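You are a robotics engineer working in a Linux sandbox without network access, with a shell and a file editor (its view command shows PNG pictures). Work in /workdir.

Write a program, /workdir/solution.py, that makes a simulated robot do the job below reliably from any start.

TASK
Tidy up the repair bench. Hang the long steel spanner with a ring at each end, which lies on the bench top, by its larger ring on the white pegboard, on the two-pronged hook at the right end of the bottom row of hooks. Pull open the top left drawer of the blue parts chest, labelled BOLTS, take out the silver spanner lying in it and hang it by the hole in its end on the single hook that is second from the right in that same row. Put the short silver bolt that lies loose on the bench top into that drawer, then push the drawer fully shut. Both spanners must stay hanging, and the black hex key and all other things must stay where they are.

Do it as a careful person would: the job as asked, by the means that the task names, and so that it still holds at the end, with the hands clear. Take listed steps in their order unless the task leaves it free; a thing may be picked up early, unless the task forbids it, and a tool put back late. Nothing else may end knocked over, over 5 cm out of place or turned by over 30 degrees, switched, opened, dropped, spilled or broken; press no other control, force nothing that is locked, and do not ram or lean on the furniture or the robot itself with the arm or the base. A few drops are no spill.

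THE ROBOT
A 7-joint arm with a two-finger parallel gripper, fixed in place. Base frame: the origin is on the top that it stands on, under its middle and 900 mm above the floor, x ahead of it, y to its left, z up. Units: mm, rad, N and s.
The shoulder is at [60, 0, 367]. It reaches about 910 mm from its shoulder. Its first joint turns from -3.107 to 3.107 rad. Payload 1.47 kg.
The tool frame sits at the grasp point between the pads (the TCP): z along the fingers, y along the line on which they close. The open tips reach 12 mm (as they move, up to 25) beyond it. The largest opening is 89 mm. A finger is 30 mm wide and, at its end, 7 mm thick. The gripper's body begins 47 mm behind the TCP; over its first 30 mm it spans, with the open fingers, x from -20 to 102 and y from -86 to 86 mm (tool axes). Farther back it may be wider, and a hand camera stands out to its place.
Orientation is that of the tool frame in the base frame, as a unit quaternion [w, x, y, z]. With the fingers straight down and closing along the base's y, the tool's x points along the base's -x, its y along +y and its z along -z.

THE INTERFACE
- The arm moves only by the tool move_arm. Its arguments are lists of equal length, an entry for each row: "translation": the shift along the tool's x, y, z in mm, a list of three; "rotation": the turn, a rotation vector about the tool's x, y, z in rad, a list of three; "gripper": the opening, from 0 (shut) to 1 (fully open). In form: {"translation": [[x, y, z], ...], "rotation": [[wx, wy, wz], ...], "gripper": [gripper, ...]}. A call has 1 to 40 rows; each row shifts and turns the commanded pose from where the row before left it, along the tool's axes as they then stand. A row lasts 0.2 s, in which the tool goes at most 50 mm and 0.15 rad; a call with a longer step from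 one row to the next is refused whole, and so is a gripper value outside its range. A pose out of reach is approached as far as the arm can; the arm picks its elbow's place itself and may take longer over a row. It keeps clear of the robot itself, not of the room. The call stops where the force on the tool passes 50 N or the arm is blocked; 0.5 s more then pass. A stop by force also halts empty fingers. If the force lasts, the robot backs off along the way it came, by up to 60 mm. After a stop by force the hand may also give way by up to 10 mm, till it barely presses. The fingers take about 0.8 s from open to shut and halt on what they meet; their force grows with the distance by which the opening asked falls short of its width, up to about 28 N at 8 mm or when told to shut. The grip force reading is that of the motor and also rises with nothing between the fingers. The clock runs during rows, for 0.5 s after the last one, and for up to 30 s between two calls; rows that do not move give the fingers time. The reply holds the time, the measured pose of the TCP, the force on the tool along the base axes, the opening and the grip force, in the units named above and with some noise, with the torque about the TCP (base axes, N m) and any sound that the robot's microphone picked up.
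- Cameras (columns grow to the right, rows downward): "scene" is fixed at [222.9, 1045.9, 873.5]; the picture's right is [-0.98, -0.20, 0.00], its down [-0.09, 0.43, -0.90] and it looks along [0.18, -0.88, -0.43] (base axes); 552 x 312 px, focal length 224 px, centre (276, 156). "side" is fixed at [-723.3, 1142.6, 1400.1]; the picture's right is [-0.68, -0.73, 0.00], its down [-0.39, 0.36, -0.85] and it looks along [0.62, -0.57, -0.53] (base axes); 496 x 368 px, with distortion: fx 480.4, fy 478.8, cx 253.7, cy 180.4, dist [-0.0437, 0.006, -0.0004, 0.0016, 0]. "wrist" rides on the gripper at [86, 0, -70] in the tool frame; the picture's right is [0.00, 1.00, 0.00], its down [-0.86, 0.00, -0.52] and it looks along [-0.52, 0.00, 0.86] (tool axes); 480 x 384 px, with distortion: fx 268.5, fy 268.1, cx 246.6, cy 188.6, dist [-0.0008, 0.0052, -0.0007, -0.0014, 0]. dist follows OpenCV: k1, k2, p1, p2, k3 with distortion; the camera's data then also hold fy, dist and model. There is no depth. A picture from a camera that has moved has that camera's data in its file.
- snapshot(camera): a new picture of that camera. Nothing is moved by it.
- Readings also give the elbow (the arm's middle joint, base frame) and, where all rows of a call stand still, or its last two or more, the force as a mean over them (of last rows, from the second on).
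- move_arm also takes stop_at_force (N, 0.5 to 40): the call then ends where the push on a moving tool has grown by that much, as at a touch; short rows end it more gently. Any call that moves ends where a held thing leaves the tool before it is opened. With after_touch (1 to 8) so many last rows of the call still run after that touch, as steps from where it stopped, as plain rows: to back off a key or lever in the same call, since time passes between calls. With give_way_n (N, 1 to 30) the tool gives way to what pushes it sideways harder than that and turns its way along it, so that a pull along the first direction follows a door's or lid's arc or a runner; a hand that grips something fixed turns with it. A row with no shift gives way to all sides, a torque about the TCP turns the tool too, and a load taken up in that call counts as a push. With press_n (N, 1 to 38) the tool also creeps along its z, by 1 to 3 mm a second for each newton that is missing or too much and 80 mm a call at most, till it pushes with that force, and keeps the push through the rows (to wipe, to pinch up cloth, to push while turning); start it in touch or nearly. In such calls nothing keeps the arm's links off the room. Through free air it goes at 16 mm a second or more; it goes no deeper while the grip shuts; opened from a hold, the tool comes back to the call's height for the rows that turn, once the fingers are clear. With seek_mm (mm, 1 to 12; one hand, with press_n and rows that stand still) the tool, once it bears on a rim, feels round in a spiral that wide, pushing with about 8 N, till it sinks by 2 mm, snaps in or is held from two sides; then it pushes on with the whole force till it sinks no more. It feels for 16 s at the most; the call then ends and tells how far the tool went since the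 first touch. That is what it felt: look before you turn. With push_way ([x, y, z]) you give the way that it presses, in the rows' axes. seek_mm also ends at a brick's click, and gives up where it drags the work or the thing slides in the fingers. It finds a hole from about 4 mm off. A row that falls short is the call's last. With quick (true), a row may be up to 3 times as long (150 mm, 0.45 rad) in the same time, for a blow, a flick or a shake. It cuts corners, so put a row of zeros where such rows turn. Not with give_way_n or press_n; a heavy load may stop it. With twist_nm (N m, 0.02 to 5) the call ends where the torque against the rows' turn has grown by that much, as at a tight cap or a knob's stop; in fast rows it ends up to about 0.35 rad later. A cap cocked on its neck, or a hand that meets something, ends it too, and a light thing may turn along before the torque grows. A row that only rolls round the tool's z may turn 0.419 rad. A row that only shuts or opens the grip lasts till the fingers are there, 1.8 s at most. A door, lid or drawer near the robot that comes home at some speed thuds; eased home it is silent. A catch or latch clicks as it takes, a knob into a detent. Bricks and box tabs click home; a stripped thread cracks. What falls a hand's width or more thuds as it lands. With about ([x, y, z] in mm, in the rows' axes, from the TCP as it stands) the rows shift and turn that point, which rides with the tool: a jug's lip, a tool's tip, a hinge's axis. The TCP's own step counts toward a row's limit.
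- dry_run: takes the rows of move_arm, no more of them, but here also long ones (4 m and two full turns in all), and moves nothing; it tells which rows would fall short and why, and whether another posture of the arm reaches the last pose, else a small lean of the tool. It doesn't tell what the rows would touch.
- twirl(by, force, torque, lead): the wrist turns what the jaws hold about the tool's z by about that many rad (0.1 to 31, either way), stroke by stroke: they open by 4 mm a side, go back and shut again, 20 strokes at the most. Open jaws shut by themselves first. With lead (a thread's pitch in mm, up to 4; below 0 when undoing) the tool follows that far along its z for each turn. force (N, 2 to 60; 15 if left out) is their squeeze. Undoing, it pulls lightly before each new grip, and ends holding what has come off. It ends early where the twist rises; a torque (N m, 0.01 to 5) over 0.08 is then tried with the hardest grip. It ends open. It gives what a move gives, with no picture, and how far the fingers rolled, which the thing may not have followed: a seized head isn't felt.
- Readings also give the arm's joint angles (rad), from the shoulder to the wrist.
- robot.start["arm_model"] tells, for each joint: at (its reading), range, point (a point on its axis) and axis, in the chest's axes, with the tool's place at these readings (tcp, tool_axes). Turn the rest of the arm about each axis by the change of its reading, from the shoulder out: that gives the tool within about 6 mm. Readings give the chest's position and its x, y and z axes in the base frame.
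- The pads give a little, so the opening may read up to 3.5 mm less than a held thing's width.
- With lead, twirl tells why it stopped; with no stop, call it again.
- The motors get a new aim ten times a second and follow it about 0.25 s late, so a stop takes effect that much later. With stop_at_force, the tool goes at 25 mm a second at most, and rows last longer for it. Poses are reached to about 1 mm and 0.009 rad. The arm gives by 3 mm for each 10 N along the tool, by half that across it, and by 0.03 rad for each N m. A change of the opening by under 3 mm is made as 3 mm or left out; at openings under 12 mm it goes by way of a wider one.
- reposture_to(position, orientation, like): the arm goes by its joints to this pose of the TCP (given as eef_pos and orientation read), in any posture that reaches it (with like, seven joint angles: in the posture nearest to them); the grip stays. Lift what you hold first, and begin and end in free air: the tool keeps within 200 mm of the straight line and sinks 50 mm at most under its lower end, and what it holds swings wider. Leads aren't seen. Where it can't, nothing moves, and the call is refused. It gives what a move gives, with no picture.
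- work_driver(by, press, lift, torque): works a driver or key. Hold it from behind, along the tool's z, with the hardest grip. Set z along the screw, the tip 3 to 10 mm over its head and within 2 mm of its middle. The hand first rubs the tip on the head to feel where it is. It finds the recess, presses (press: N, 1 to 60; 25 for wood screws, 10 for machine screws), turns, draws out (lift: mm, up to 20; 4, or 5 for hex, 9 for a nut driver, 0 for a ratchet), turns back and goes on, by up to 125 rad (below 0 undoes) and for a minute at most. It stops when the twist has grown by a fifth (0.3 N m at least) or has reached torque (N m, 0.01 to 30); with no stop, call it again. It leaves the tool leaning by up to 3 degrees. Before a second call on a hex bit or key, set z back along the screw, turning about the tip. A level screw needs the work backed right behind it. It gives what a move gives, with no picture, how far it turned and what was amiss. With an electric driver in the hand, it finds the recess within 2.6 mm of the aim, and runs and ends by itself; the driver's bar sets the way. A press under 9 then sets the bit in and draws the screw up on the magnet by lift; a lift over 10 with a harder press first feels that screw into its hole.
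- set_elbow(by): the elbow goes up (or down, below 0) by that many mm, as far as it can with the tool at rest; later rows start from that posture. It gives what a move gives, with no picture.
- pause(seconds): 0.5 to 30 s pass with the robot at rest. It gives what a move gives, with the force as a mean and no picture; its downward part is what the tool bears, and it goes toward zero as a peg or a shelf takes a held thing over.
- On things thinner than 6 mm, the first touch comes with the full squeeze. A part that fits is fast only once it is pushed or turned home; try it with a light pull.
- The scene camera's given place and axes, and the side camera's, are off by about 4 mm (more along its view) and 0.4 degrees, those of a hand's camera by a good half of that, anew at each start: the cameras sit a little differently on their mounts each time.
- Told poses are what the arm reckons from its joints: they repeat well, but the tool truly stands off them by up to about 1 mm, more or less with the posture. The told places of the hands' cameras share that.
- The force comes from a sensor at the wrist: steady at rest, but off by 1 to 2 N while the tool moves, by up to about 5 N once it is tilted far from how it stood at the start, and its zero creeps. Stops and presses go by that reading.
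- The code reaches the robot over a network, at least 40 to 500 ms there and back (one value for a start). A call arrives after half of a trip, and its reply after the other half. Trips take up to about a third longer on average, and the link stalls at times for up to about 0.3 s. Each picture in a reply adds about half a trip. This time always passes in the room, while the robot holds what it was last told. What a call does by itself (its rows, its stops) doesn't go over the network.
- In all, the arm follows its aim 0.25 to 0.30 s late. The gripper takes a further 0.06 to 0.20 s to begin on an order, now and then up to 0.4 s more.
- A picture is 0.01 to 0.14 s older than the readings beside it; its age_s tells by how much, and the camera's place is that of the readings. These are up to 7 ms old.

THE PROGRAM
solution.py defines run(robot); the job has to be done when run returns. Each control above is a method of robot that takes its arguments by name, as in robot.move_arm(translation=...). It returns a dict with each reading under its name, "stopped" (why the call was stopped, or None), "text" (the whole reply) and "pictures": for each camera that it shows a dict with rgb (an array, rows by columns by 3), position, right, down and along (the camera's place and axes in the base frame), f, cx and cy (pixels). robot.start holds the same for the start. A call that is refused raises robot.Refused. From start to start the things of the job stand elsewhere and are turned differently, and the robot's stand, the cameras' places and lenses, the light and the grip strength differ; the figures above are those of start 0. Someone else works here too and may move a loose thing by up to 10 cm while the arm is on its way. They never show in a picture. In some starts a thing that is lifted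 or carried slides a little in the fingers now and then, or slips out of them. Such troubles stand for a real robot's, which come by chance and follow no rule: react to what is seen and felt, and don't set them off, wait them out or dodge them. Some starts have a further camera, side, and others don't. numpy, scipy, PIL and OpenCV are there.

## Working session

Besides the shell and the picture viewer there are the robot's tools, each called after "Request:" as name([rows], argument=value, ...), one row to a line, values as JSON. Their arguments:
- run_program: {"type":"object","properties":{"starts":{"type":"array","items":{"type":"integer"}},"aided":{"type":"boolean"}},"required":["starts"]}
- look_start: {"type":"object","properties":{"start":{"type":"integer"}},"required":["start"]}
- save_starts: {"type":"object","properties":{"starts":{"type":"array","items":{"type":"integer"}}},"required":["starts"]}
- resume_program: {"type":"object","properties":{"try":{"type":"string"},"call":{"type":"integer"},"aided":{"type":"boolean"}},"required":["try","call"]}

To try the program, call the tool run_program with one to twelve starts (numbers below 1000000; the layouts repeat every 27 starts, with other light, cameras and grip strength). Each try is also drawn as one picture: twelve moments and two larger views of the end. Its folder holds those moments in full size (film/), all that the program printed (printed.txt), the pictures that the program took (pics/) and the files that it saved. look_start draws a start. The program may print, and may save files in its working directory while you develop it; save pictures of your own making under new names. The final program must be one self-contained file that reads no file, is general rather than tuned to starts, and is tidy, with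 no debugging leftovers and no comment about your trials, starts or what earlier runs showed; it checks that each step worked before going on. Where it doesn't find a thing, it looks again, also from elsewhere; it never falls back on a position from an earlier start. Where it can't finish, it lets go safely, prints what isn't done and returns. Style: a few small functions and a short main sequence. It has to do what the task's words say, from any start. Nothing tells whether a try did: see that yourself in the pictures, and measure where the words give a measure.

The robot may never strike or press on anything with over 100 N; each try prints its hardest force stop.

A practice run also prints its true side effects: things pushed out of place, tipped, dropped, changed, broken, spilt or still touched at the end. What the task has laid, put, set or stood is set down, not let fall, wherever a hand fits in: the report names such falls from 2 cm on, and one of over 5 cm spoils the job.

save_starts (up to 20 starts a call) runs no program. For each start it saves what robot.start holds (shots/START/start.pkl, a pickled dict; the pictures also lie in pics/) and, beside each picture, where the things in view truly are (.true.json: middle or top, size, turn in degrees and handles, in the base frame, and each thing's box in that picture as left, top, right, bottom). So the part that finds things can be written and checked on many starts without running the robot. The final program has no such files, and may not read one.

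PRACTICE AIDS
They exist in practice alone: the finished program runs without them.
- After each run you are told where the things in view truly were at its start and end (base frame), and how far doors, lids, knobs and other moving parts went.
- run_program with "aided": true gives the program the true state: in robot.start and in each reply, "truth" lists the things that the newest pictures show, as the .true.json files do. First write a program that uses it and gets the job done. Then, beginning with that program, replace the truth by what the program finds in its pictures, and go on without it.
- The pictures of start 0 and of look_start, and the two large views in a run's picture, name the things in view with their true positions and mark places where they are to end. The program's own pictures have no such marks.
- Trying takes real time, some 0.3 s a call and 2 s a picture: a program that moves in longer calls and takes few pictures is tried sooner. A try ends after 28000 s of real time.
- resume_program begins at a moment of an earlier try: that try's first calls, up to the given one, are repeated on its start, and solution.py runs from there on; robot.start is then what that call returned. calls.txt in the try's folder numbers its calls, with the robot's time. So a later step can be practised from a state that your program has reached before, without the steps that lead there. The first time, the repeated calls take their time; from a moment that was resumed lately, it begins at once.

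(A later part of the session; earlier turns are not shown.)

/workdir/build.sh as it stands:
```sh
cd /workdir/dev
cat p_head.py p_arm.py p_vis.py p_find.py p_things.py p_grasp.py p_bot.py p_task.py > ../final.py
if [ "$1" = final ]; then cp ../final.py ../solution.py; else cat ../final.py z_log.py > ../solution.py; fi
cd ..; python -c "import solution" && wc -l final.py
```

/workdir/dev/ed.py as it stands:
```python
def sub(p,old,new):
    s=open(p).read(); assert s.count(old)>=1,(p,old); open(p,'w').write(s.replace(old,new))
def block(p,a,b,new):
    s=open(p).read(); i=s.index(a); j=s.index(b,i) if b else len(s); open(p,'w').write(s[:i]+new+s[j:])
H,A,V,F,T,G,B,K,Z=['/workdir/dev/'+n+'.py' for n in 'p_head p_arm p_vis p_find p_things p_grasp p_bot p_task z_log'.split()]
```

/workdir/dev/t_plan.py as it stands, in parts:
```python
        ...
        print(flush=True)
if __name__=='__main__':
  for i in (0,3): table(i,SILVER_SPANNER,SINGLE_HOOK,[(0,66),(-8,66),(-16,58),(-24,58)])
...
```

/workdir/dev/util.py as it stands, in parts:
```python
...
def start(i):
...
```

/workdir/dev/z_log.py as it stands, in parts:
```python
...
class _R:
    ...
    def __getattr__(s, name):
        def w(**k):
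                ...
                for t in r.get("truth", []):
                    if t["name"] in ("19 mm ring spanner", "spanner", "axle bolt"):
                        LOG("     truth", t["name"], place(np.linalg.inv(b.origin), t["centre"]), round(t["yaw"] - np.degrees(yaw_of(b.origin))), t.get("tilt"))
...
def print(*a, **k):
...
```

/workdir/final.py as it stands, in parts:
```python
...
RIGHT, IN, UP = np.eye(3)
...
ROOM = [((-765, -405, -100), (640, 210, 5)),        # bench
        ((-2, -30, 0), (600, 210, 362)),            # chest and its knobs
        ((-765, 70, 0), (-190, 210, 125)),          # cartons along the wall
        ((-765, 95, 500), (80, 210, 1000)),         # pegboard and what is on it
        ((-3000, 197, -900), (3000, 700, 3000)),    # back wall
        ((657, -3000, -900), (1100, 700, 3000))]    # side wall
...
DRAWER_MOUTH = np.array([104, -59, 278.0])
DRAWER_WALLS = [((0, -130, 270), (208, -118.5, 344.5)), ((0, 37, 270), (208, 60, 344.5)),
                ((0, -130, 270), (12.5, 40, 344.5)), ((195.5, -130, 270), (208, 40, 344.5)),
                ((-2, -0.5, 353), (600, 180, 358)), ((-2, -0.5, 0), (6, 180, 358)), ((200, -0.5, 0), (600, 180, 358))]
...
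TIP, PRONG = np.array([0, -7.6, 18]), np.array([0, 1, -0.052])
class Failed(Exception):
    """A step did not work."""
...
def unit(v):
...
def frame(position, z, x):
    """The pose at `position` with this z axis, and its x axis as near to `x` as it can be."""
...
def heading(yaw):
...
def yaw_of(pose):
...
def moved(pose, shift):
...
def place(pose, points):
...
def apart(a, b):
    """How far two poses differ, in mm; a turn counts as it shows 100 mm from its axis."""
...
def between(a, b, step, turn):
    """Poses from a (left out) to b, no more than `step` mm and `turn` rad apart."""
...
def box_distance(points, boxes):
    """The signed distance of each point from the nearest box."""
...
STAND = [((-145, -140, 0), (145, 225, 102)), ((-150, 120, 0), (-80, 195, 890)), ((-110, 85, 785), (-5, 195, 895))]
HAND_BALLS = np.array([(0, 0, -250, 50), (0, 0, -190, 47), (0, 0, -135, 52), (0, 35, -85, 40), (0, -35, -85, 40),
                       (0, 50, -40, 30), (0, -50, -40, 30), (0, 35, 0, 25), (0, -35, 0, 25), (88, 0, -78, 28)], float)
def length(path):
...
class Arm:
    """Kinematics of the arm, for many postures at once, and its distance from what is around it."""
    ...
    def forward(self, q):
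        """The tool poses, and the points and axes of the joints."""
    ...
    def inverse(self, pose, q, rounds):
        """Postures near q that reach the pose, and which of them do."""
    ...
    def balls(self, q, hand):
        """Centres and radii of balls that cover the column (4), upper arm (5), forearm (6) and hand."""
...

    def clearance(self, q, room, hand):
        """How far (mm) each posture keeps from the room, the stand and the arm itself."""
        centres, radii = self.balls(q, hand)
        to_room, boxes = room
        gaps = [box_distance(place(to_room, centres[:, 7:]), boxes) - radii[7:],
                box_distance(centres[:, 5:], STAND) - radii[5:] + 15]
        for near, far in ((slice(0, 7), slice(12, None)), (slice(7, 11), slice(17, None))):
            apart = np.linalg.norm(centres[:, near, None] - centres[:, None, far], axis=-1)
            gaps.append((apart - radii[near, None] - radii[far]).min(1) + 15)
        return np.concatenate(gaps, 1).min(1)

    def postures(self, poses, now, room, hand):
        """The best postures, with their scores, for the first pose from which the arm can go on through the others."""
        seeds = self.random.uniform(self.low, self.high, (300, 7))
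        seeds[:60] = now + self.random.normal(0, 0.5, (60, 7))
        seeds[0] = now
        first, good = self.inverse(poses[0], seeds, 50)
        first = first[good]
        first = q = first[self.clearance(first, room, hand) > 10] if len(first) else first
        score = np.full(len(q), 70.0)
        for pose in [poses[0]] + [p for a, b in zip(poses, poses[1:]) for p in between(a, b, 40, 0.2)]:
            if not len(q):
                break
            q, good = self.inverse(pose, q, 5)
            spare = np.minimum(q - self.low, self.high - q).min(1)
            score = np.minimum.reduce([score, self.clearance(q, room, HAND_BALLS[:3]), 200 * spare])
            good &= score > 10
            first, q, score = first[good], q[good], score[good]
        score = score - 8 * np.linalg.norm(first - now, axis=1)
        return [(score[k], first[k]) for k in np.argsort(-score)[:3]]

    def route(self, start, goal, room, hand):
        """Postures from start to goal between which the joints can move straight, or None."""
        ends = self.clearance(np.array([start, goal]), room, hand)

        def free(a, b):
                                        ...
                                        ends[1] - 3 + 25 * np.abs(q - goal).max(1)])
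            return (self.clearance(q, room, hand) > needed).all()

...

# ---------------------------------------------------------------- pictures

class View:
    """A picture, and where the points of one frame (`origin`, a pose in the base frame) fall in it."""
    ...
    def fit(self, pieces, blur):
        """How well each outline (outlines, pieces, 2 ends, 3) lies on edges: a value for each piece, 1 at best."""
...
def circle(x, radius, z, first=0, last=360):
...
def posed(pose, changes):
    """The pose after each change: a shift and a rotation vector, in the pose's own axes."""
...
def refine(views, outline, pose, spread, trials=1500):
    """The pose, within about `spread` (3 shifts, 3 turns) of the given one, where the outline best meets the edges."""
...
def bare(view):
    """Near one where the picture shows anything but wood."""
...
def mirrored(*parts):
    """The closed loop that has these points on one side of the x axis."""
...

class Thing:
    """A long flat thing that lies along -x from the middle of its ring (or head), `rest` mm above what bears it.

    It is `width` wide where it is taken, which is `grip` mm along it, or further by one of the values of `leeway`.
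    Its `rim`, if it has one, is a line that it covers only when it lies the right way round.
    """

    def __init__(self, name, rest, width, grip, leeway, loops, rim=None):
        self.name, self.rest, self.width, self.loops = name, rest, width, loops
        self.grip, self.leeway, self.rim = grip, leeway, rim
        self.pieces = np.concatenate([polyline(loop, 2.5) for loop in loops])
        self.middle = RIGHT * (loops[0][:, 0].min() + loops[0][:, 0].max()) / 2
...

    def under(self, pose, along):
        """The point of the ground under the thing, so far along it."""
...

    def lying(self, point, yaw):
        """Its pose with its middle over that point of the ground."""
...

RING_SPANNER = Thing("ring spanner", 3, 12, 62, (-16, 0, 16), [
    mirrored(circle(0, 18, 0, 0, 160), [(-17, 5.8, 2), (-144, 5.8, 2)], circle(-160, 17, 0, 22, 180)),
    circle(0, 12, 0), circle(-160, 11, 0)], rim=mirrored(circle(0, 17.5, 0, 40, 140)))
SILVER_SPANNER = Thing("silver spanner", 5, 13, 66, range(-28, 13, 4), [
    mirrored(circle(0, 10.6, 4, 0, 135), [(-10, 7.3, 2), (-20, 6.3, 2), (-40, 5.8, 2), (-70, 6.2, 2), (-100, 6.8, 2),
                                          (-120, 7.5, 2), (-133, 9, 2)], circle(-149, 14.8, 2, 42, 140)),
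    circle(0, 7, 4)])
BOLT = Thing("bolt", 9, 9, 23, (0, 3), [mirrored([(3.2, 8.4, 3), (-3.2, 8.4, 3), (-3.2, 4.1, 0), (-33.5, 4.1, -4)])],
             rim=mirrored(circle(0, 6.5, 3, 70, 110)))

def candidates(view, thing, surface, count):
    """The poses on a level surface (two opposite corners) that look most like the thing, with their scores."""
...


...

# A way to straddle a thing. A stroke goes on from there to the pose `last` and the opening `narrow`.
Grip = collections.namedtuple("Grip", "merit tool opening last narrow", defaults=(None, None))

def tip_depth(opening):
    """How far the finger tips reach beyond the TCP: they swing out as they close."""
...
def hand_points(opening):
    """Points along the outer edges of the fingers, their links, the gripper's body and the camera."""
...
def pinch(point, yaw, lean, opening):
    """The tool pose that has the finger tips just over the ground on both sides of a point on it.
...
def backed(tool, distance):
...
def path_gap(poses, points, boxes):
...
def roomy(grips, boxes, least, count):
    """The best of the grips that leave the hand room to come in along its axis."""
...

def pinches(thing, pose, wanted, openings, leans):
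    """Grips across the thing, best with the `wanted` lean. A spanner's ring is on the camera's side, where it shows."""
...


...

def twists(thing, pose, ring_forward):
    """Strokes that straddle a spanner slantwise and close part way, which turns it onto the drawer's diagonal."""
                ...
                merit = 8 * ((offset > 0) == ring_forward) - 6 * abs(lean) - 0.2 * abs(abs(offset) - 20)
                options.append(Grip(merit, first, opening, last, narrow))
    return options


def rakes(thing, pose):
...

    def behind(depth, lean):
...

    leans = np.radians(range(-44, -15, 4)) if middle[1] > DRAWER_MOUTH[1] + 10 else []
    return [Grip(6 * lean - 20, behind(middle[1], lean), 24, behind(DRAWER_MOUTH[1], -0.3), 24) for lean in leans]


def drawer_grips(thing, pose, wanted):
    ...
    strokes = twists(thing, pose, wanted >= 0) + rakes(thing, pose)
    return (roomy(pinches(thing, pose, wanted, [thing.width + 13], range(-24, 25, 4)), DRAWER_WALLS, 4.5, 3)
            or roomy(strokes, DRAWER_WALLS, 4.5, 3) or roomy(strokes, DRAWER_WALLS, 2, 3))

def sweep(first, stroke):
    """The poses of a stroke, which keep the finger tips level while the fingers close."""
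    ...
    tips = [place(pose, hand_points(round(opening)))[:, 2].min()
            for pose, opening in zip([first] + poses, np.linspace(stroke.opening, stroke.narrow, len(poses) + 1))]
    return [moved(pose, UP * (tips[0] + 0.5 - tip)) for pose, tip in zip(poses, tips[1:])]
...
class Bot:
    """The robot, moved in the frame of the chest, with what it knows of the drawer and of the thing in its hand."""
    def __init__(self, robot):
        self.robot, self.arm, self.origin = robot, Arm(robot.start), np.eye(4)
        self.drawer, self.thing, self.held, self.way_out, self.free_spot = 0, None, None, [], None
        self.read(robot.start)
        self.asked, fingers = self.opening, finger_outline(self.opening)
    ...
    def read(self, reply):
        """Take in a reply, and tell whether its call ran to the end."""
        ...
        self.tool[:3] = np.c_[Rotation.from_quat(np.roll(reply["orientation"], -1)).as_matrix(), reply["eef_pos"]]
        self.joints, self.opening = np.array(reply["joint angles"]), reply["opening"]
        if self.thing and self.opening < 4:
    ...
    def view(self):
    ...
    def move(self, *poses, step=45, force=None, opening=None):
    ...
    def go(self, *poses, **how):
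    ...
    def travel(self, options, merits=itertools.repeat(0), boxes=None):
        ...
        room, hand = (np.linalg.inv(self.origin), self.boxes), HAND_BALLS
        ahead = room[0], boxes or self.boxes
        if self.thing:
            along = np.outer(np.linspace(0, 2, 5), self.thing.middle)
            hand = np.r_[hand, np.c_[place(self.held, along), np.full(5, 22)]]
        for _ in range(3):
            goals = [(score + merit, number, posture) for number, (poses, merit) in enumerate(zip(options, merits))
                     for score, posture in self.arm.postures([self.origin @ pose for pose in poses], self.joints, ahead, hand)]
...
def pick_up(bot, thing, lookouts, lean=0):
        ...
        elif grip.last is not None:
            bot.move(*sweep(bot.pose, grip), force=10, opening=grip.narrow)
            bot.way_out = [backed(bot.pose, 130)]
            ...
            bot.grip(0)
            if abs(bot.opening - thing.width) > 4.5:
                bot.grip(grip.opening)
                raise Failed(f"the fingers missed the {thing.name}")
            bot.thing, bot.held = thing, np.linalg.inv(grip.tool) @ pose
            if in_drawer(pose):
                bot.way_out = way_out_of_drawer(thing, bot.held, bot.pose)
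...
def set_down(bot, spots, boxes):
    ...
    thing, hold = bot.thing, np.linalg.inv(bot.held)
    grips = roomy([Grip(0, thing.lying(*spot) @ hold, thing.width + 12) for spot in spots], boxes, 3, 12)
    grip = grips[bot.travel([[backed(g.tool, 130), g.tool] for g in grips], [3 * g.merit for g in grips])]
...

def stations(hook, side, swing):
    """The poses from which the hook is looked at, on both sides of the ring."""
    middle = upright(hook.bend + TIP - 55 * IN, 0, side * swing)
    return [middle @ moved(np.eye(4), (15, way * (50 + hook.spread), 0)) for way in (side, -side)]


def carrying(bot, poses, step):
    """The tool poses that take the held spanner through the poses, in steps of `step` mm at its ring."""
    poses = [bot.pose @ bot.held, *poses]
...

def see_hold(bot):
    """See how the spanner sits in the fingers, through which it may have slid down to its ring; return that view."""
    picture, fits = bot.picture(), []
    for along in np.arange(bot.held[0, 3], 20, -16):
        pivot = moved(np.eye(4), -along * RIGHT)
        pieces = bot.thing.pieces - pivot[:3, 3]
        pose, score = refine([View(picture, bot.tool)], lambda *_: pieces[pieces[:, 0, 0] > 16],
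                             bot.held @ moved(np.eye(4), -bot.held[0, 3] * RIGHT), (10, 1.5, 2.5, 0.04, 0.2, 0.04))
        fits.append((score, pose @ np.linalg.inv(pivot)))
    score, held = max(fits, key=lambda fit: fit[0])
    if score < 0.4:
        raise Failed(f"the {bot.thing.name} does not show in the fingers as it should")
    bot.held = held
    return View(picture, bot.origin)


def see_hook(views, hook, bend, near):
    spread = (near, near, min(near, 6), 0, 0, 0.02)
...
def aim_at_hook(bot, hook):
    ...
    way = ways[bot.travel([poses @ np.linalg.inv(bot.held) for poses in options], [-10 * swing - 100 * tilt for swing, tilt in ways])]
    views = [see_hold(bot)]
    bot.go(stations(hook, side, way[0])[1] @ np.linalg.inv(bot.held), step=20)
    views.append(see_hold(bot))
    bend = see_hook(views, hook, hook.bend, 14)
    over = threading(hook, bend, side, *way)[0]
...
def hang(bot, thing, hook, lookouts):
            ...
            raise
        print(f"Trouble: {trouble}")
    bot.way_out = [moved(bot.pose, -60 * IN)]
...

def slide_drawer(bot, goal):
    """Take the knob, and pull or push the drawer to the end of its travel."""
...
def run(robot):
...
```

View /workdir/v/a.png

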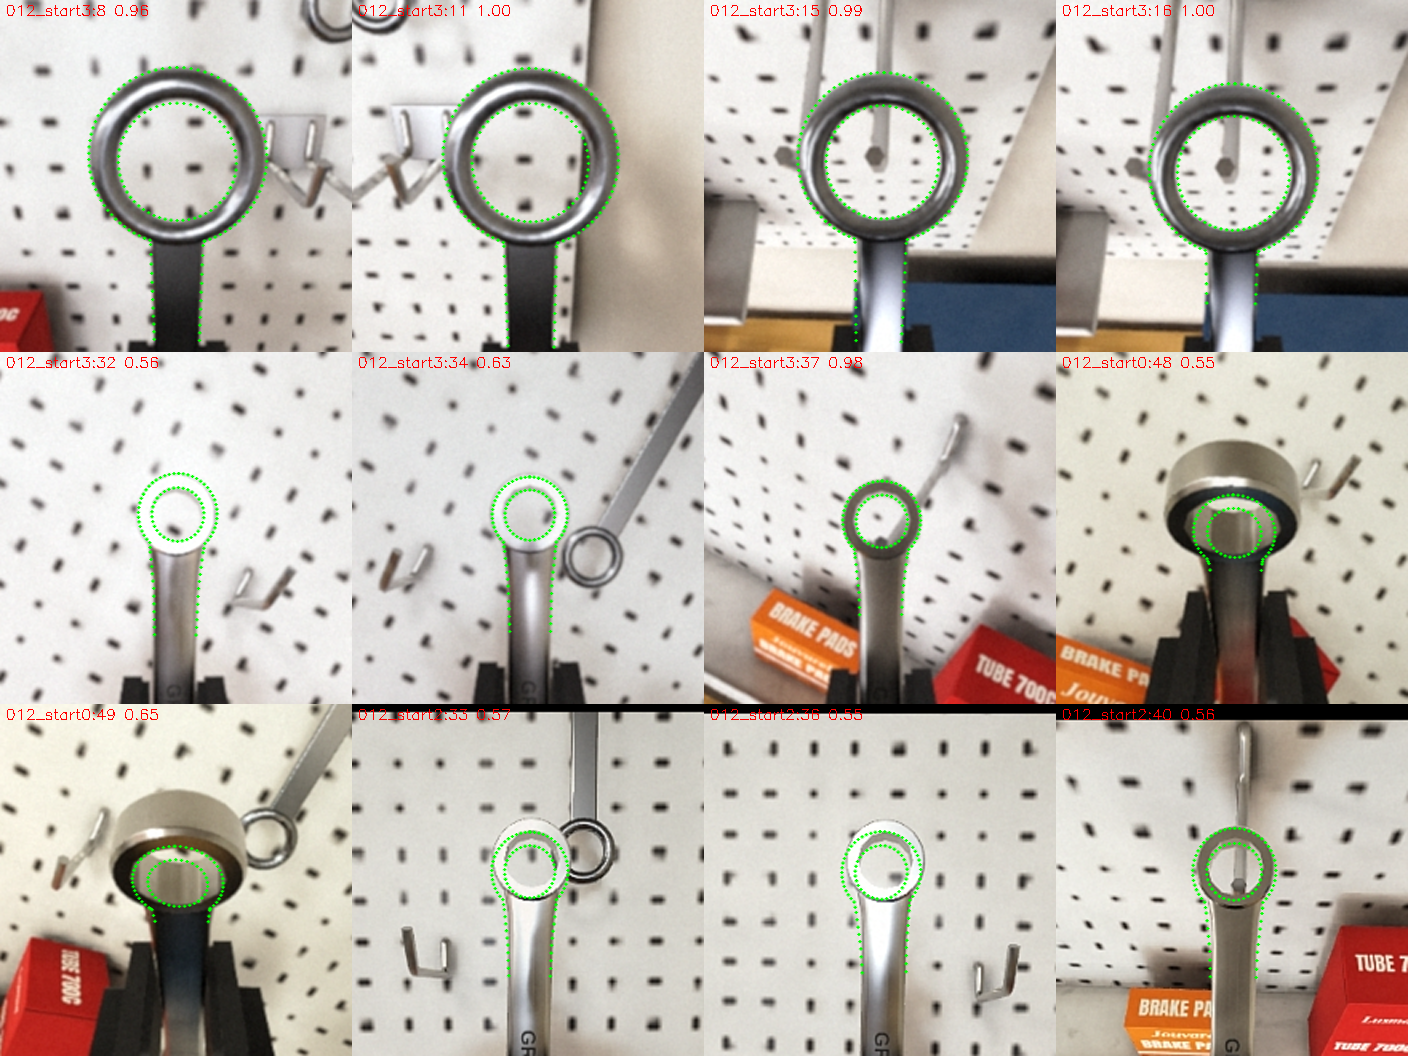

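```bash
cd /workdir && cat > /tmp/e.py <<'E'
exec(open('/workdir/dev/ed.py').read())
block(A,'    def clearance(self','    def route(self','''    def clearance(self, q, room, hand):
        """How far (mm) each posture keeps from the room, the stand and the arm itself."""
        centres, radii = self.balls(q, hand)
        to_room, boxes = room
        gaps = [box_distance(place(to_room, centres[:, 7:]), boxes) - radii[7:],
                box_distance(centres[:, 5:], STAND) - radii[5:] + 15]
        for near, far in ((slice(0, 7), slice(12, None)), (slice(7, 11), slice(17, None))):
            distances = np.linalg.norm(centres[:, near, None] - centres[:, None, far], axis=-1)
            gaps.append((distances - radii[near, None] - radii[far]).min(1) + 15)
        return np.concatenate(gaps, 1).min(1)

    def safety(self, q, room, hand):
        """The clearance, or less for an elbow that hangs under the tool: joint moves are not true to such postures."""
        tool, points, _ = self.forward(q)
        return np.minimum(self.clearance(q, room, hand), 35 + points[:, 3, 2] - np.minimum(tool[:, 2, 3], 570))

    def postures(self, poses, now, room, hand):
        """The best postures, with their scores, for the first pose from which the arm can go on through the others."""
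        seeds = self.random.uniform(self.low, self.high, (300, 7))
        seeds[:60] = now + self.random.normal(0, 0.5, (60, 7))
        seeds[0] = now
        first, good = self.inverse(poses[0], seeds, 50)
        score = np.minimum(self.safety(first, room, hand), 70) * good
        q = first
        for pose in [poses[0]] + [p for a, b in zip(poses, poses[1:]) for p in between(a, b, 40, 0.2)]:
            first, q, score = first[score > 10], q[score > 10], score[score > 10]
            if not len(q):
                return []
            q, good = self.inverse(pose, q, 5)
            spare = np.minimum(q - self.low, self.high - q).min(1)
            score = np.minimum.reduce([score, self.clearance(q, room, HAND_BALLS[:3]), 200 * spare]) * good
        merit = score - 8 * np.linalg.norm(first - now, axis=1)
        return [(merit[k], first[k]) for k in np.argsort(-merit) if score[k] > 10][:3]

''')
sub(A,'ends = self.clearance(np.array([start, goal]), room, hand)','ends = self.safety(np.array([start, goal]), room, hand)')
sub(A,'return (self.clearance(q, room, hand) > needed).all()','return (self.safety(q, room, hand) > needed).all()')
block(B,'        for _ in range(3):\n            goals',None,'''        for _ in range(4):
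            goals = ((score + merit, number, posture) for number, (poses, merit) in enumerate(zip(options, merits))
                     for score, posture in self.arm.postures(self.origin @ np.array(poses), self.joints, ahead, hand))
            goals = sorted(itertools.islice(goals, 30), key=lambda goal: -goal[0])
            if not goals:
                break
            best = (-np.inf, None, None)
            for score, number, posture in goals[:8]:
                path = score > best[0] and self.arm.route(self.joints, posture, room, hand)
                if path:
                    detour = length(path) - length([path[0], path[-1]])
                    best = max(best, (score - 12 * detour, number, path), key=lambda choice: choice[0])
            _, number, path = best
            if path and self.follow(path, self.origin @ options[number][0]):
                return number
        raise Failed("the arm found no way")

    def follow(self, path, last):
        """Take the joints along a path that ends at the tool pose `last`; tell whether they kept to it.

        Plain rows do that where the elbow follows by itself; elsewhere the arm is told its posture.
        """
        stages = [q for a, b in zip(path, path[1:]) for q in self.arm.stages(a, b)]
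        for posture in stages:
            tools, by_itself = self.arm.forward(np.linspace(self.joints, posture, 6)[1:])[0], self.joints[None]
            if posture is stages[-1]:
                tools[-1] = last
            for tool in tools:
                by_itself = self.arm.inverse(tool, by_itself, 5)[0]
            free = None
            if np.abs(by_itself - posture).max() > 0.1:
                turn = np.roll(Rotation.from_matrix(tools[-1, :3, :3]).as_quat(), 1)
                with contextlib.suppress(self.robot.Refused):
                    free = self.read(self.robot.reposture_to(position=tools[-1, :3, 3].tolist(),
                                                             orientation=turn.tolist(), like=posture.tolist()))
            if free is None:
                free = self.move(*np.linalg.inv(self.origin) @ tools, step=35)
            if not free or apart(self.tool, tools[-1]) > 8 or np.abs(self.joints - posture).max() > 0.3:
                return False
        return True
''')
# holds
block(T,'class Thing:','        self.pieces =','''class Thing:
    """A long flat thing that lies along -x from the middle of its ring (or head), `rest` mm above what bears it.

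    Its `holds` tell where it can be taken: how far along it, the hand's turn, its width there and the merit of that.
    Its `rim`, if it has one, is a line that it covers only when it lies the right way round.
    """

    def __init__(self, name, rest, holds, loops, rim=None):
        self.name, self.rest, self.holds, self.loops, self.rim = name, rest, holds, loops, rim
        self.width = holds[0][2]
''')
block(T,'RING_SPANNER =','    mirrored(circle(0, 18','''RING_SPANNER = Thing("ring spanner", 3, [(62 + shift, 0, 12, -abs(shift) / 8) for shift in (-16, 0, 16, 32)], [
''')
sub(T,'Thing("silver spanner", 5, 13, 66, range(-28, 13, 4), [','Thing("silver spanner", 5, [(66 + shift, 0, 13, -abs(shift) / 8) for shift in range(-28, 13, 4)], [')
block(T,'BOLT =','def candidates','''BOLT = Thing("bolt", 9, [(23, 0, 9, 0), (23, np.pi, 9, 0), (15, np.pi / 2, 37, -10), (15, -np.pi / 2, 37, -10)], [
    mirrored([(3.2, 8.4, 3), (-3.2, 8.4, 3), (-3.2, 4.1, 0), (-33.5, 4.1, -4)])], rim=mirrored(circle(0, 6.5, 3, 70, 110)))


''')
sub(G,'''# A way to straddle a thing. A stroke goes on from there to the pose `last` and the opening `narrow`.
Grip = collections.namedtuple("Grip", "merit tool opening last narrow", defaults=(None, None))''',
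'''# A way to straddle a thing and close on its `width`. A stroke closes to that width on its way to the pose `last`.
Grip = collections.namedtuple("Grip", "merit tool opening width last", defaults=(None, None))''')
block(G,'def pinches(','def twists(','''def pinches(thing, pose, wanted, spares, leans):
    """Grips on the thing, best with the `wanted` lean. A spanner's ring is on the camera's side, where it shows."""
    return [Grip(merit + 0.2 * spare - 20 * abs(lean - wanted),
                 pinch(thing.under(pose, along), yaw_of(pose) + turn, lean, width + spare), width + spare, width)
            for (along, turn, width, merit), spare, lean in itertools.product(thing.holds, spares, np.radians(leans))]


def open_grips(thing, pose, wanted, view, origin, boxes):
    """Grips on a thing that lies in the open, clear of the furniture, the robot's stand and what lies beside it."""
    grips, foreign = [], bare(view)
    for grip in pinches(thing, pose, wanted, (20, 12), range(-36, 37, 12)):
        x, y = np.meshgrid(np.arange(-16, 17, 2), np.outer((1, -1), np.arange(grip.width / 2 + 6, grip.opening / 2 + 10)))
        ground = place(grip.tool, (0, 0, tip_depth(grip.opening))) * (1, 1, 0) + thing.under(pose, 0) * UP
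        clutter = view.sample(foreign, place(frame(ground, UP, grip.tool[:3, 0]), np.dstack([x, y, 0 * x]))).mean()
        if path_gap([origin @ backed(grip.tool, 100), origin @ grip.tool], hand_points(grip.opening), STAND) > 2:
            grips.append(grip._replace(merit=grip.merit - 100 * clutter))
    return roomy(grips, boxes, 3, 60)


''')
sub(G,'Grip(merit, first, opening, last, narrow)','Grip(merit, first, opening, narrow, last)')
sub(G,'Grip(6 * lean - 20, behind(middle[1], lean), 24, behind(DRAWER_MOUTH[1], -0.3), 24)','Grip(6 * lean - 20, behind(middle[1], lean), 24, 24, behind(DRAWER_MOUTH[1], -0.3))')
sub(G,'wanted, [thing.width + 13], range','wanted, [13], range')
sub(G,'stroke.narrow','stroke.width')
sub(K,'opening=grip.narrow','opening=grip.width')
sub(K,'abs(bot.opening - thing.width) > 4.5','abs(bot.opening - grip.width) > 4.5')
sub(K,'thing.lying(*spot) @ hold, thing.width + 12)','thing.lying(*spot) @ hold, round(bot.opening) + 12)')
sub(K,'''            bot.thing, bot.held = thing, np.linalg.inv(grip.tool) @ pose
''','''            bot.thing = thing
            bot.held = bot.taken = np.linalg.inv(grip.tool) @ pose
''')
sub(B,'''        self.drawer, self.thing, self.held, self.way_out, self.free_spot = 0, None, None, [], None
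''','''        self.drawer, self.way_out, self.free_spot = 0, [], None
        self.thing = self.taken = self.held = None  # what the hand holds, and its pose in the hand at first and now
''')
block(K,'def see_hold(','def see_hook(','''def see_hold(bot):
    """See how the spanner sits in the fingers, in which it may have slid or tipped; return that view."""
    picture, fits = bot.picture(), []
    between_pads = bot.taken @ moved(np.eye(4), -bot.taken[0, 3] * RIGHT)
    for along, tipped in itertools.product(np.arange(bot.taken[0, 3], 20, -16), (0.05, 0.9)):
        pieces = bot.thing.pieces + along * RIGHT
        pose, score = refine([View(picture, bot.tool)], lambda *_: pieces[pieces[:, 0, 0] > 16], between_pads,
                             (10, 1.5, 1, 0.04, tipped, 0.04))
        fits.append((score - 0.2 * tipped, pose @ moved(np.eye(4), along * RIGHT)))
    score, held = max(fits, key=lambda fit: fit[0])
    if score < 0.35:
        raise Failed(f"the {bot.thing.name} does not show in the fingers as it should")
    bot.held = held
    return View(picture, bot.origin)


''')
E
python /tmp/e.py && sh build.sh
cat > dev/sim.py <<'E'
"""kinematic stand-in for the robot: sim.py first last [seed] [trouble]"""
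import sys,time,types,traceback; sys.path.insert(0,'/workdir'); sys.path.insert(0,'/workdir/dev')
import final as F
from final import *
from util import start
np.set_printoptions(precision=2,suppress=True,linewidth=200)
SIL={2:(71,-158,206),4:(72,-177,124),9:(70,-157,6),12:(63,-186,194),13:(64,-211,184),15:(98,-179,244),17:(67,-199,-28),18:(69,-214,-3),20:(46,-177,58),21:(71,-178,-51),26:(71,-180,-119)}
class Refused(Exception): pass
class Fake:
    Refused=Refused
    def __init__(s,i,seed,trouble):
        s.start,B,th=start(i); s.C=moved(B,B[:3,:3]@(-37,-140.4,0)); s.arm=Arm(s.start); s.arm.low[[3,5]]=0.3,-1.6
        s.q=np.array(s.start['joint angles']); s.op=89.; s.held=None; s.rng=np.random.default_rng(seed*100+i); s.trouble=trouble
        s.T=s.arm.forward(s.q[None])[0][0]; s.notes=[]; s.low=(99,''); s.n=s.nr=0; s.t=0
        s.world={}
        for thing,name,nom in ((RING_SPANNER,'19 mm ring spanner',(-45,-220,90)),(BOLT,'axle bolt',(-160,-290,0))):
            t=th.get(name); p,yaw=(place(np.linalg.inv(s.C),t['centre']),np.radians(t['yaw'])-yaw_of(s.C)) if t else (np.r_[nom[:2],0],np.radians(nom[2]))
            if thing is RING_SPANNER and s.rng.random()<.5: yaw+=np.pi
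            s.world[thing]=thing.lying(p*(1,1,0),yaw)
            if trouble: s.scatter(thing,100)
        u,n,yaw=SIL.get(i%27,(68,-206,0)); s.world[SILVER_SPANNER]=SILVER_SPANNER.lying(np.array([u+37,n+140.4,278]),np.radians(yaw))
        if trouble>1: s.in_drawer()
    def in_drawer(s):
        while 1:
            P=SILVER_SPANNER.lying(np.array([104+s.rng.normal(0,15),-55+s.rng.normal(0,20),278]),s.rng.uniform(0,6.28))
            if box_distance(place(P,SILVER_SPANNER.loops[0]),DRAWER_WALLS).min()>0: s.world[SILVER_SPANNER]=P; return
    def scatter(s,thing,d):
        P=s.world[thing]
        while 1:
            Q=thing.lying(thing.under(P,-thing.middle[0])*(1,1,0)+heading(s.rng.uniform(0,7))*d*s.rng.random()**.5,yaw_of(P)+s.rng.normal(0,.4))
            X=place(Q,thing.loops[0])
            if box_distance(X,ROOM[1:3]).min()>5 and box_distance(place(s.C,X),STAND).min()>5 and X[:,1].min()>-395: s.world[thing]=Q; return
    def reply(s,stopped=None):
        s.n+=1
        return dict(eef_pos=s.T[:3,3].copy(),orientation=np.roll(Rotation.from_matrix(s.T[:3,:3]).as_quat(),1),opening=s.op,stopped=stopped,**{'joint angles':s.q.copy()})
    def check(s,q):
        f=sys._getframe(2); names=[]
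        while f and len(names)<4: names.append(f.f_code.co_name); f=f.f_back
        c=s.arm.clearance(q,(np.linalg.inv(s.C),ROOM if 'slide_drawer' in names else s.bot.boxes),HAND_BALLS[:3]).min()
        if c<s.low[0] and s.n>1: s.low=(round(c),'<'.join(names))
    def snapshot(s,camera): return dict(pictures=dict(wrist=s.start['pictures']['wrist']))
    def move_arm(s,translation,rotation,gripper,stop_at_force=None):
        stopped=None; qs=[]
        for k,(t,w,g) in enumerate(zip(translation,rotation,gripper)):
            if (stop_at_force==3 and k>=5) or (stop_at_force==12 and k>=4): stopped='touch'; break
            T=posed(s.T,np.r_[t,w][None])[0]; q,good=s.arm.inverse(T,s.q[None],8); s.q=q[0]; qs.append(s.q); s.t+=.2
            s.T=T if good[0] else s.arm.forward(q)[0][0]
            if not good[0] and apart(s.T,T)>3: s.notes.append('short %s'%s.q); break
        s.t+=.7; s.check(np.array(qs)); P=np.linalg.inv(s.C)@s.T
        if s.held:
            s.world[s.held[0]]=P@s.held[1]
            if g>0:
                thing=s.held[0]; s.held=None; s.op=g*89
            elif s.trouble and s.n-s.held[2]<1.5 and s.rng.random()<.3:
                thing=s.held[0]; s.world[thing]=s.held[3]; s.held=None; s.op=0; stopped='slip'
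                s.in_drawer() if in_drawer(s.world[thing]) else s.scatter(thing,30)
        elif g==0:
            s.op=17.6 if abs(P[2,3]-304)<3 and P[1,2]>.6 and abs(P[0,3]-104)<2 and abs(P[0,2])<.01 else 0
            for thing,Q in s.world.items():
                if np.linalg.norm(place(Q,thing.middle)-P[:3,3])<60 and not s.op:
                    s.held=thing,np.linalg.inv(P)@Q,s.n,Q; s.op=thing.width if abs(P[:3,1]@Q[:3,0])<.5 else 37
        else: s.op=g*89
        return s.reply(stopped)
    def reposture_to(s,position,orientation,like):
        T=np.eye(4); T[:3]=np.c_[Rotation.from_quat(np.roll(orientation,-1)).as_matrix(),position]
        q=s.arm.inverse(T,np.array([like])+s.rng.normal(0,.04,7),10)[0]; e=s.arm.forward(q)[1][0,3,2]-min(T[2,3],570); s.nr+=1; s.t+=2
        if e<-30: s.notes.append('low elbow %.0f'%e)
        s.check(np.linspace(s.q,q[0],8)); s.q,s.T=q[0],T
        return s.reply()
class V:
    def sample(s,im,p): return np.zeros(p.shape[:2])
def simulate(i,seed,trouble):
    R=Fake(i,seed,trouble); said=[]
    F.refine=lambda views,outline,pose,spread,trials=0:(pose,1.)
    F.locate_bench=lambda p:R.C; F.View=lambda *a:V(); F.bare=lambda v:None
    F.either_way=lambda v,thing,pose,near:[(pose,1.)]
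    def candidates(view,thing,surface,count):
        P=R.world[thing]; cam=place(np.linalg.inv(R.T)@R.C,place(P,thing.middle))-(86,0,-70)
        return [(P,1.2)] if abs(P[2,3]-thing.rest-surface[0][2])<3 and unit(cam)@(-.52,0,.86)>.8 else []
    F.candidates=candidates
    def touch(b,pose,way,force): b.move(pose,step=15); return 0
    Bot.touch=touch
    def sweep2(first,stroke):
        P=R.world[SILVER_SPANNER]; mid=SILVER_SPANNER.under(P,-SILVER_SPANNER.middle[0])
        if stroke.opening==stroke.width: mid[1]=-59; yaw=yaw_of(P); R.notes.append('rake')
        else:
            way=stroke.last[:3,0]*np.sign(stroke.last[:3,0]@P[:3,0]); yaw=np.arctan2(np.sign(way[1])*np.sin(.8),np.sign(way[0])*np.cos(.8)); mid=DRAWER_MOUTH+(0,4,0)
        R.world[SILVER_SPANNER]=SILVER_SPANNER.lying(mid,yaw)
        return sweep(first,stroke)
    F.sweep=sweep2
    def init(b,r): R.bot=b; INIT(b,r)
    Bot.__init__=init
    def say(t):
        e=sys.exc_info()[2]; where='<'.join(f.name for f in traceback.extract_tb(e)[::-1][:4]) if e else ''
        if 'slipped' not in t: said.append(t.replace('Trouble: ','')+(' @'+where if where else ''))
    F.print=say
    t=time.process_time(); F.run(R)
    out=[f'{k}x{len(list(g))}' for k,g in itertools.groupby(said[:-1]+R.notes)]
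    print(i,seed,'base',np.linalg.inv(R.C)[:2,3].round().tolist(),'OK' if 'tidy' in said[-1] else said[-1],f'calls {R.n} rep {R.nr} t {R.t:.0f} cpu {time.process_time()-t:.0f} clr',R.low,*out,flush=True)
    return R
INIT=Bot.__init__
if __name__=='__main__':
    for i in eval(sys.argv[1]): simulate(i,int(sys.argv[2]),int(sys.argv[3]))
E
export OMP_NUM_THREADS=1 OPENBLAS_NUM_THREADS=1; (timeout 560 python dev/sim.py 'range(0,27,2)' 0 0 > /tmp/s0.txt 2>&1 &) ; timeout 560 python dev/sim.py 'range(1,27,2)' 0 0 > /tmp/s1.txt 2>&1; sleep 15; cat /tmp/s0.txt /tmp/s1.txt | cut -c1-330
```

```text
1125 final.py
0 0 base [419.0, -230.0] OK calls 108 rep 16 t 230 cpu 16 clr (14, 'move<touch<straddle<pick_up')
2 0 base [-532.0, -181.0] OK calls 104 rep 12 t 213 cpu 15 clr (21, 'move<go<back_out<pick_up')
4 0 base [-331.0, -280.0] Not done: hang the silver spanner; put the bolt into the drawer; shut the drawer calls 49 rep 10 t 101 cpu 14 clr (33, 'move<touch<straddle<pick_up') the arm found no way @travel<aim_at_hook<hang<<lambda>x9
6 0 base [419.0, -230.0] OK calls 109 rep 16 t 231 cpu 15 clr (19, 'move<touch<straddle<pick_up')
8 0 base [419.0, -230.0] OK calls 104 rep 14 t 222 cpu 14 clr (-10, 'move<touch<straddle<pick_up')
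10 0 base [419.0, -231.0] OK calls 108 rep 10 t 227 cpu 14 clr (-11, 'move<touch<straddle<pick_up')
12 0 base [-331.0, -280.0] Not done: hang the silver spanner; put the bolt into the drawer; shut the drawer calls 104 rep 9 t 211 cpu 31 clr (18, 'move<follow<travel<set_down') the arm found no way @travel<aim_at_hook<hang<<lambda>x9
14 0 base [-331.0, -280.0] Not done: hang the silver spanner; put the bolt into the drawer; shut the drawer calls 109 rep 18 t 225 cpu 31 clr (18, 'follow<travel<set_down<put_aside') the arm found no way @travel<aim_at_hook<hang<<lambda>x9
16 0 base [419.0, -231.0] OK calls 106 rep 14 t 222 cpu 16 clr (-10, 'move<touch<straddle<pick_up')
18 0 base [419.0, -230.0] OK calls 103 rep 17 t 223 cpu 21 clr (18, 'move<touch<straddle<pick_up')
20 0 base [419.0, -231.0] OK calls 91 rep 17 t 197 cpu 13 clr (23, 'move<go<aim_at_hook<hang')
22 0 base [-331.0, -281.0] OK calls 103 rep 13 t 214 cpu 18 clr (-11, 'move<go<hangs<hang')
24 0 base [-331.0, -280.0] Not done: hang the silver spanner; put the bolt into the drawer; shut the drawer calls 104 rep 15 t 215 cpu 31 clr (18, 'move<follow<travel<set_down') the arm found no way @travel<aim_at_hook<hang<<lambda>x9
26 0 base [-331.0, -280.0] Not done: hang the silver spanner; put the bolt into the drawer; shut the drawer calls 213 rep 73 t 454 cpu 96 clr (30, 'move<touch<straddle<pick_up') the hand did not get where it should @go<back_out<pick_up<hangx1 the silver spanner was not found @search<pick_up<hang<<lambda>x8 short [-0.37 -0.21  0.
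1 0 base [-331.0, -281.0] Not done: hang the silver spanner; put the bolt into the drawer; shut the drawer calls 110 rep 20 t 227 cpu 29 clr (18, 'move<follow<travel<set_down') the arm found no way @travel<aim_at_hook<hang<<lambda>x9
3 0 base [419.0, -231.0] OK calls 105 rep 23 t 217 cpu 16 clr (18, 'move<go<aim_at_hook<hang')
5 0 base [419.0, -230.0] OK calls 108 rep 13 t 229 cpu 15 clr (18, 'move<straddle<pick_up<hang')
7 0 base [419.0, -230.0] OK calls 114 rep 18 t 243 cpu 14 clr (-6, 'move<straddle<pick_up<hang')
9 0 base [-331.0, -281.0] Not done: hang the silver spanner; put the bolt into the drawer; shut the drawer calls 120 rep 17 t 248 cpu 45 clr (12, 'move<follow<travel<straddle') the arm found no way @travel<aim_at_hook<hang<<lambda>x9 rakex1
11 0 base [-331.0, -281.0] OK calls 104 rep 16 t 218 cpu 16 clr (0, 'move<go<aim_at_hook<hang')
13 0 base [419.0, -230.0] OK calls 115 rep 28 t 237 cpu 19 clr (-6, 'move<touch<straddle<pick_up')
15 0 base [-331.0, -281.0] Not done: hang the silver spanner; put the bolt into the drawer; shut the drawer calls 240 rep 119 t 511 cpu 117 clr (-16, 'follow<travel<look_at<search') the hand did not get where it should @go<back_out<pick_up<hangx1 the silver spanner was not found @search<pick_up<hang<<lambda>x8 short [-0.29 -0.2 
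17 0 base [-331.0, -280.0] Not done: hang the silver spanner; put the bolt into the drawer; shut the drawer calls 112 rep 25 t 228 cpu 32 clr (18, 'move<follow<travel<set_down') the arm found no way @travel<aim_at_hook<hang<<lambda>x9
19 0 base [-331.0, -280.0] Not done: hang the silver spanner; put the bolt into the drawer; shut the drawer calls 107 rep 15 t 221 cpu 31 clr (18, 'follow<travel<set_down<put_aside') the arm found no way @travel<aim_at_hook<hang<<lambda>x9
21 0 base [-331.0, -280.0] Not done: hang the silver spanner; put the bolt into the drawer; shut the drawer calls 97 rep 18 t 194 cpu 29 clr (29, 'move<follow<travel<straddle') the arm found no way @travel<aim_at_hook<hang<<lambda>x9
23 0 base [419.0, -230.0] OK calls 114 rep 18 t 243 cpu 15 clr (-6, 'move<touch<straddle<pick_up')
25 0 base [419.0, -231.0] OK calls 103 rep 15 t 220 cpu 15 clr (16, 'move<go<aim_at_hook<hang')
```

```bash
cd /workdir && cat > /tmp/e.py <<'E'
exec(open('/workdir/dev/ed.py').read())
block(A,'    def safety(self','    def route(self','''    def elbow_height(self, q):
        """How far the elbow is over the tool, or over a good height. Under that, joint moves stray from what is asked."""
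        tool, points, _ = self.forward(q)
        return points[:, 3, 2] - np.minimum(tool[:, 2, 3], 570)

    def safety(self, q, room, hand):
        return np.minimum(self.clearance(q, room, hand), 35 + self.elbow_height(q))

    def prospect(self, q, poses, room):
        """For each posture, the least clearance on its way through the poses; zero where it does not get through."""
        score, alive = np.full(len(q), 70.0), np.arange(len(q))
        for pose in [poses[0]] + [p for a, b in zip(poses, poses[1:]) for p in between(a, b, 25, 0.15)]:
            if len(q):
                q, good = self.inverse(pose, q, 4)
                spare = np.minimum(q - self.low, self.high - q).min(1)
                score[alive] = np.minimum.reduce([score[alive], self.clearance(q, room, HAND_BALLS[:3]), 200 * spare]) * good
                q, alive = q[score[alive] > 0], alive[score[alive] > 0]
        return score

    def postures(self, poses, now, room, hand):
        """The best postures, with their scores, for the first pose from which the arm can go on through the others."""
        seeds = self.random.uniform(self.low, self.high, (300, 7))
        seeds[:60] = now + self.random.normal(0, 0.5, (60, 7))
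        seeds[0] = now
        q, good = self.inverse(poses[0], seeds, 50)
        safety = self.safety(q, room, hand) * good
        q, safety = q[safety > 10], safety[safety > 10]
        score = np.minimum(safety, self.prospect(q, poses, room))
        merit = score - 8 * np.linalg.norm(q - now, axis=1)
        return [(merit[k], q[k]) for k in np.argsort(-merit) if score[k] > 10][:3]

''')
sub(B,'''            if path and self.follow(path, self.origin @ options[number][0]):
                return number
''','''            if path and self.follow(path, options[number][0]) and self.arm.prospect(self.joints[None], options[number], ahead) > 5:
                return number
''')
sub(B,'self.arm.postures(self.origin @ np.array(poses), self.joints','self.arm.postures(poses, self.joints')
sub(B,'''        ahead = room[0], boxes or self.boxes
''','''        ahead, options = (room[0], boxes or self.boxes), [self.origin @ np.array(poses) for poses in options]
''')
sub(B,'if np.abs(by_itself - posture).max() > 0.1:','if np.abs(by_itself - posture).max() > 0.06 and self.arm.elbow_height(posture[None]) > -30:')
block(K,'def stations(','def carrying(','''def stations(hook, side, swing):
    """A pose low in front of the pegboard, then the poses from which the hook is looked at on both sides of the ring."""
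    middle = upright(hook.bend + TIP - 55 * IN, 0, side * swing)
    return [upright(hook.bend - (0, 130, 250), 1.2, side * swing)] + [
        middle @ moved(np.eye(4), (15, way * (50 + hook.spread), 0)) for way in (side, -side)]


''')
sub(K,'''    views = [see_hold(bot)]
    bot.go(stations(hook, side, way[0])[1] @ np.linalg.inv(bot.held), step=20)
    views.append(see_hold(bot))
''','''    views = []
    for station in stations(hook, side, way[0])[1:]:
        bot.go(station @ np.linalg.inv(bot.held), step=20)
        views.append(see_hold(bot))
''')
sub('/workdir/dev/sim.py',"""        c=s.arm.clearance(q,(np.linalg.inv(s.C),ROOM if 'slide_drawer' in names else s.bot.boxes),HAND_BALLS[:3]).min()
        if c<s.low[0] and s.n>1: s.low=(round(c),'<'.join(names))""","""        boxes=ROOM if 'slide_drawer' in names else s.bot.boxes
        c=s.arm.clearance(q,(np.linalg.inv(s.C),boxes),HAND_BALLS[:3]); k=c.argmin()
        if c[k]<s.low[0] and s.n>1:
            cen,rad=s.arm.balls(q[[k]],HAND_BALLS[:3]); what='self'
            for j,b in list(enumerate(boxes))+[('stand',0)]:
                d=box_distance(cen[0,5:],STAND)-rad[5:]+15 if j=='stand' else box_distance(place(np.linalg.inv(s.C),cen[0,7:]),[b])-rad[7:]
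                if d.min()<c[k]+.01: what=f'box {j} ball {d.argmin()+(5 if j=="stand" else 7)}'
            s.low=(round(c[k]),what,'<'.join(names))""")
E
python /tmp/e.py && sh build.sh; cat > dev/sims.sh <<'E'
export OMP_NUM_THREADS=1 OPENBLAS_NUM_THREADS=1; cd /workdir
timeout 570 python dev/sim.py "list($1)[0::2]" $2 $3 > /tmp/s0.txt 2>&1 &
timeout 570 python dev/sim.py "list($1)[1::2]" $2 $3 > /tmp/s1.txt 2>&1; wait
cat /tmp/s0.txt /tmp/s1.txt | sed 's/<<lambda>//g; s/; put the bolt.*drawer calls/ calls/; s/\.0//g' | sort -n | cut -c1-${4:-260}
E
sh dev/sims.sh 'range(27)' 0 0
```

```text
1135 final.py
0 0 base [419, -230] OK calls 110 rep 19 t 233 cpu 18 clr (23, 'box 1 ball 17', 'move<touch<straddle<pick_up')
1 0 base [-331, -281] OK calls 103 rep 21 t 218 cpu 24 clr (23, 'box 1 ball 17', 'move<touch<straddle<pick_up')
2 0 base [-532, -181] Not done: hang the silver spanner calls 154 rep 60 t 318 cpu 58 clr (28, 'box 1 ball 17', 'move<touch<straddle<pick_up') the hand did not get where it should @go<back_out<pick_up<hangx1 the silver spanner was not found @search<pick_up<han
3 0 base [419, -231] OK calls 105 rep 26 t 217 cpu 18 clr (23, 'box 1 ball 17', 'move<touch<straddle<pick_up')
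4 0 base [-331, -280] Not done: hang the silver spanner calls 51 rep 12 t 103 cpu 17 clr (33, 'box 6 ball 17', 'move<touch<straddle<pick_up') the arm found no way @travel<aim_at_hook<hangx9
5 0 base [419, -230] OK calls 110 rep 20 t 231 cpu 17 clr (22, 'box 1 ball 8', 'move<touch<straddle<pick_up')
6 0 base [419, -230] OK calls 111 rep 21 t 236 cpu 17 clr (10, 'box 1 ball 8', 'move<straddle<pick_up<hang')
7 0 base [419, -230] OK calls 116 rep 25 t 245 cpu 17 clr (23, 'box 1 ball 17', 'move<touch<straddle<pick_up')
8 0 base [419, -230] OK calls 105 rep 17 t 222 cpu 16 clr (23, 'box 1 ball 17', 'move<touch<straddle<pick_up')
9 0 base [-331, -281] OK calls 115 rep 20 t 241 cpu 37 clr (19, 'box 6 ball 17', 'move<touch<straddle<pick_up') rakex1
10 0 base [419, -231] OK calls 111 rep 19 t 234 cpu 17 clr (16, 'box 1 ball 8', 'move<touch<straddle<pick_up')
11 0 base [-331, -281] OK calls 105 rep 24 t 219 cpu 17 clr (23, 'box 1 ball 17', 'move<touch<straddle<pick_up')
12 0 base [-331, -280] OK calls 104 rep 22 t 213 cpu 24 clr (27, 'box stand ball 6', 'grip<straddle<pick_up<stow_bolt')
13 0 base [419, -230] OK calls 113 rep 28 t 235 cpu 21 clr (20, 'box 1 ball 8', 'move<touch<straddle<pick_up')
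14 0 base [-331, -280] OK calls 106 rep 27 t 220 cpu 21 clr (23, 'box 1 ball 17', 'move<touch<straddle<pick_up')
15 0 base [-331, -281] Not done: hang the silver spanner calls 228 rep 113 t 483 cpu 111 clr (33, 'box 3 ball 15', 'follow<travel<look_at<search') the hand did not get where it should @go<back_out<pick_up<hangx1 the silver spanner was not found @search<pick_up
16 0 base [419, -231] OK calls 109 rep 18 t 231 cpu 15 clr (23, 'box 1 ball 17', 'move<touch<straddle<pick_up')
17 0 base [-331, -280] OK calls 106 rep 23 t 222 cpu 26 clr (24, 'box 6 ball 13', 'move<go<straddle<pick_up')
18 0 base [419, -230] OK calls 106 rep 24 t 221 cpu 21 clr (18, 'box 1 ball 17', 'move<touch<straddle<pick_up')
19 0 base [-331, -280] OK calls 99 rep 18 t 207 cpu 25 clr (23, 'box 1 ball 17', 'move<touch<straddle<pick_up')
20 0 base [419, -231] OK calls 93 rep 20 t 196 cpu 14 clr (33, 'box 6 ball 17', 'move<touch<straddle<pick_up')
21 0 base [-331, -280] OK calls 90 rep 17 t 190 cpu 21 clr (11, 'box 6 ball 15', 'move<go<back_out<pick_up')
22 0 base [-331, -281] OK calls 108 rep 22 t 224 cpu 21 clr (18, 'self', 'move<go<back_out<pick_up')
23 0 base [419, -230] OK calls 115 rep 30 t 241 cpu 18 clr (23, 'box 1 ball 17', 'move<touch<straddle<pick_up')
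24 0 base [-331, -280] OK calls 100 rep 21 t 208 cpu 25 clr (22, 'box 6 ball 13', 'move<go<back_out<pick_up')
25 0 base [419, -231] OK calls 104 rep 17 t 219 cpu 18 clr (16, 'box 1 ball 8', 'move<touch<straddle<pick_up')
26 0 base [-331, -280] Not done: hang the silver spanner calls 203 rep 94 t 421 cpu 111 clr (30, 'box 1 ball 17', 'move<touch<straddle<pick_up') the hand did not get where it should @go<back_out<pick_up<hangx1 the silver spanner was not found @search<pick_up<h
```

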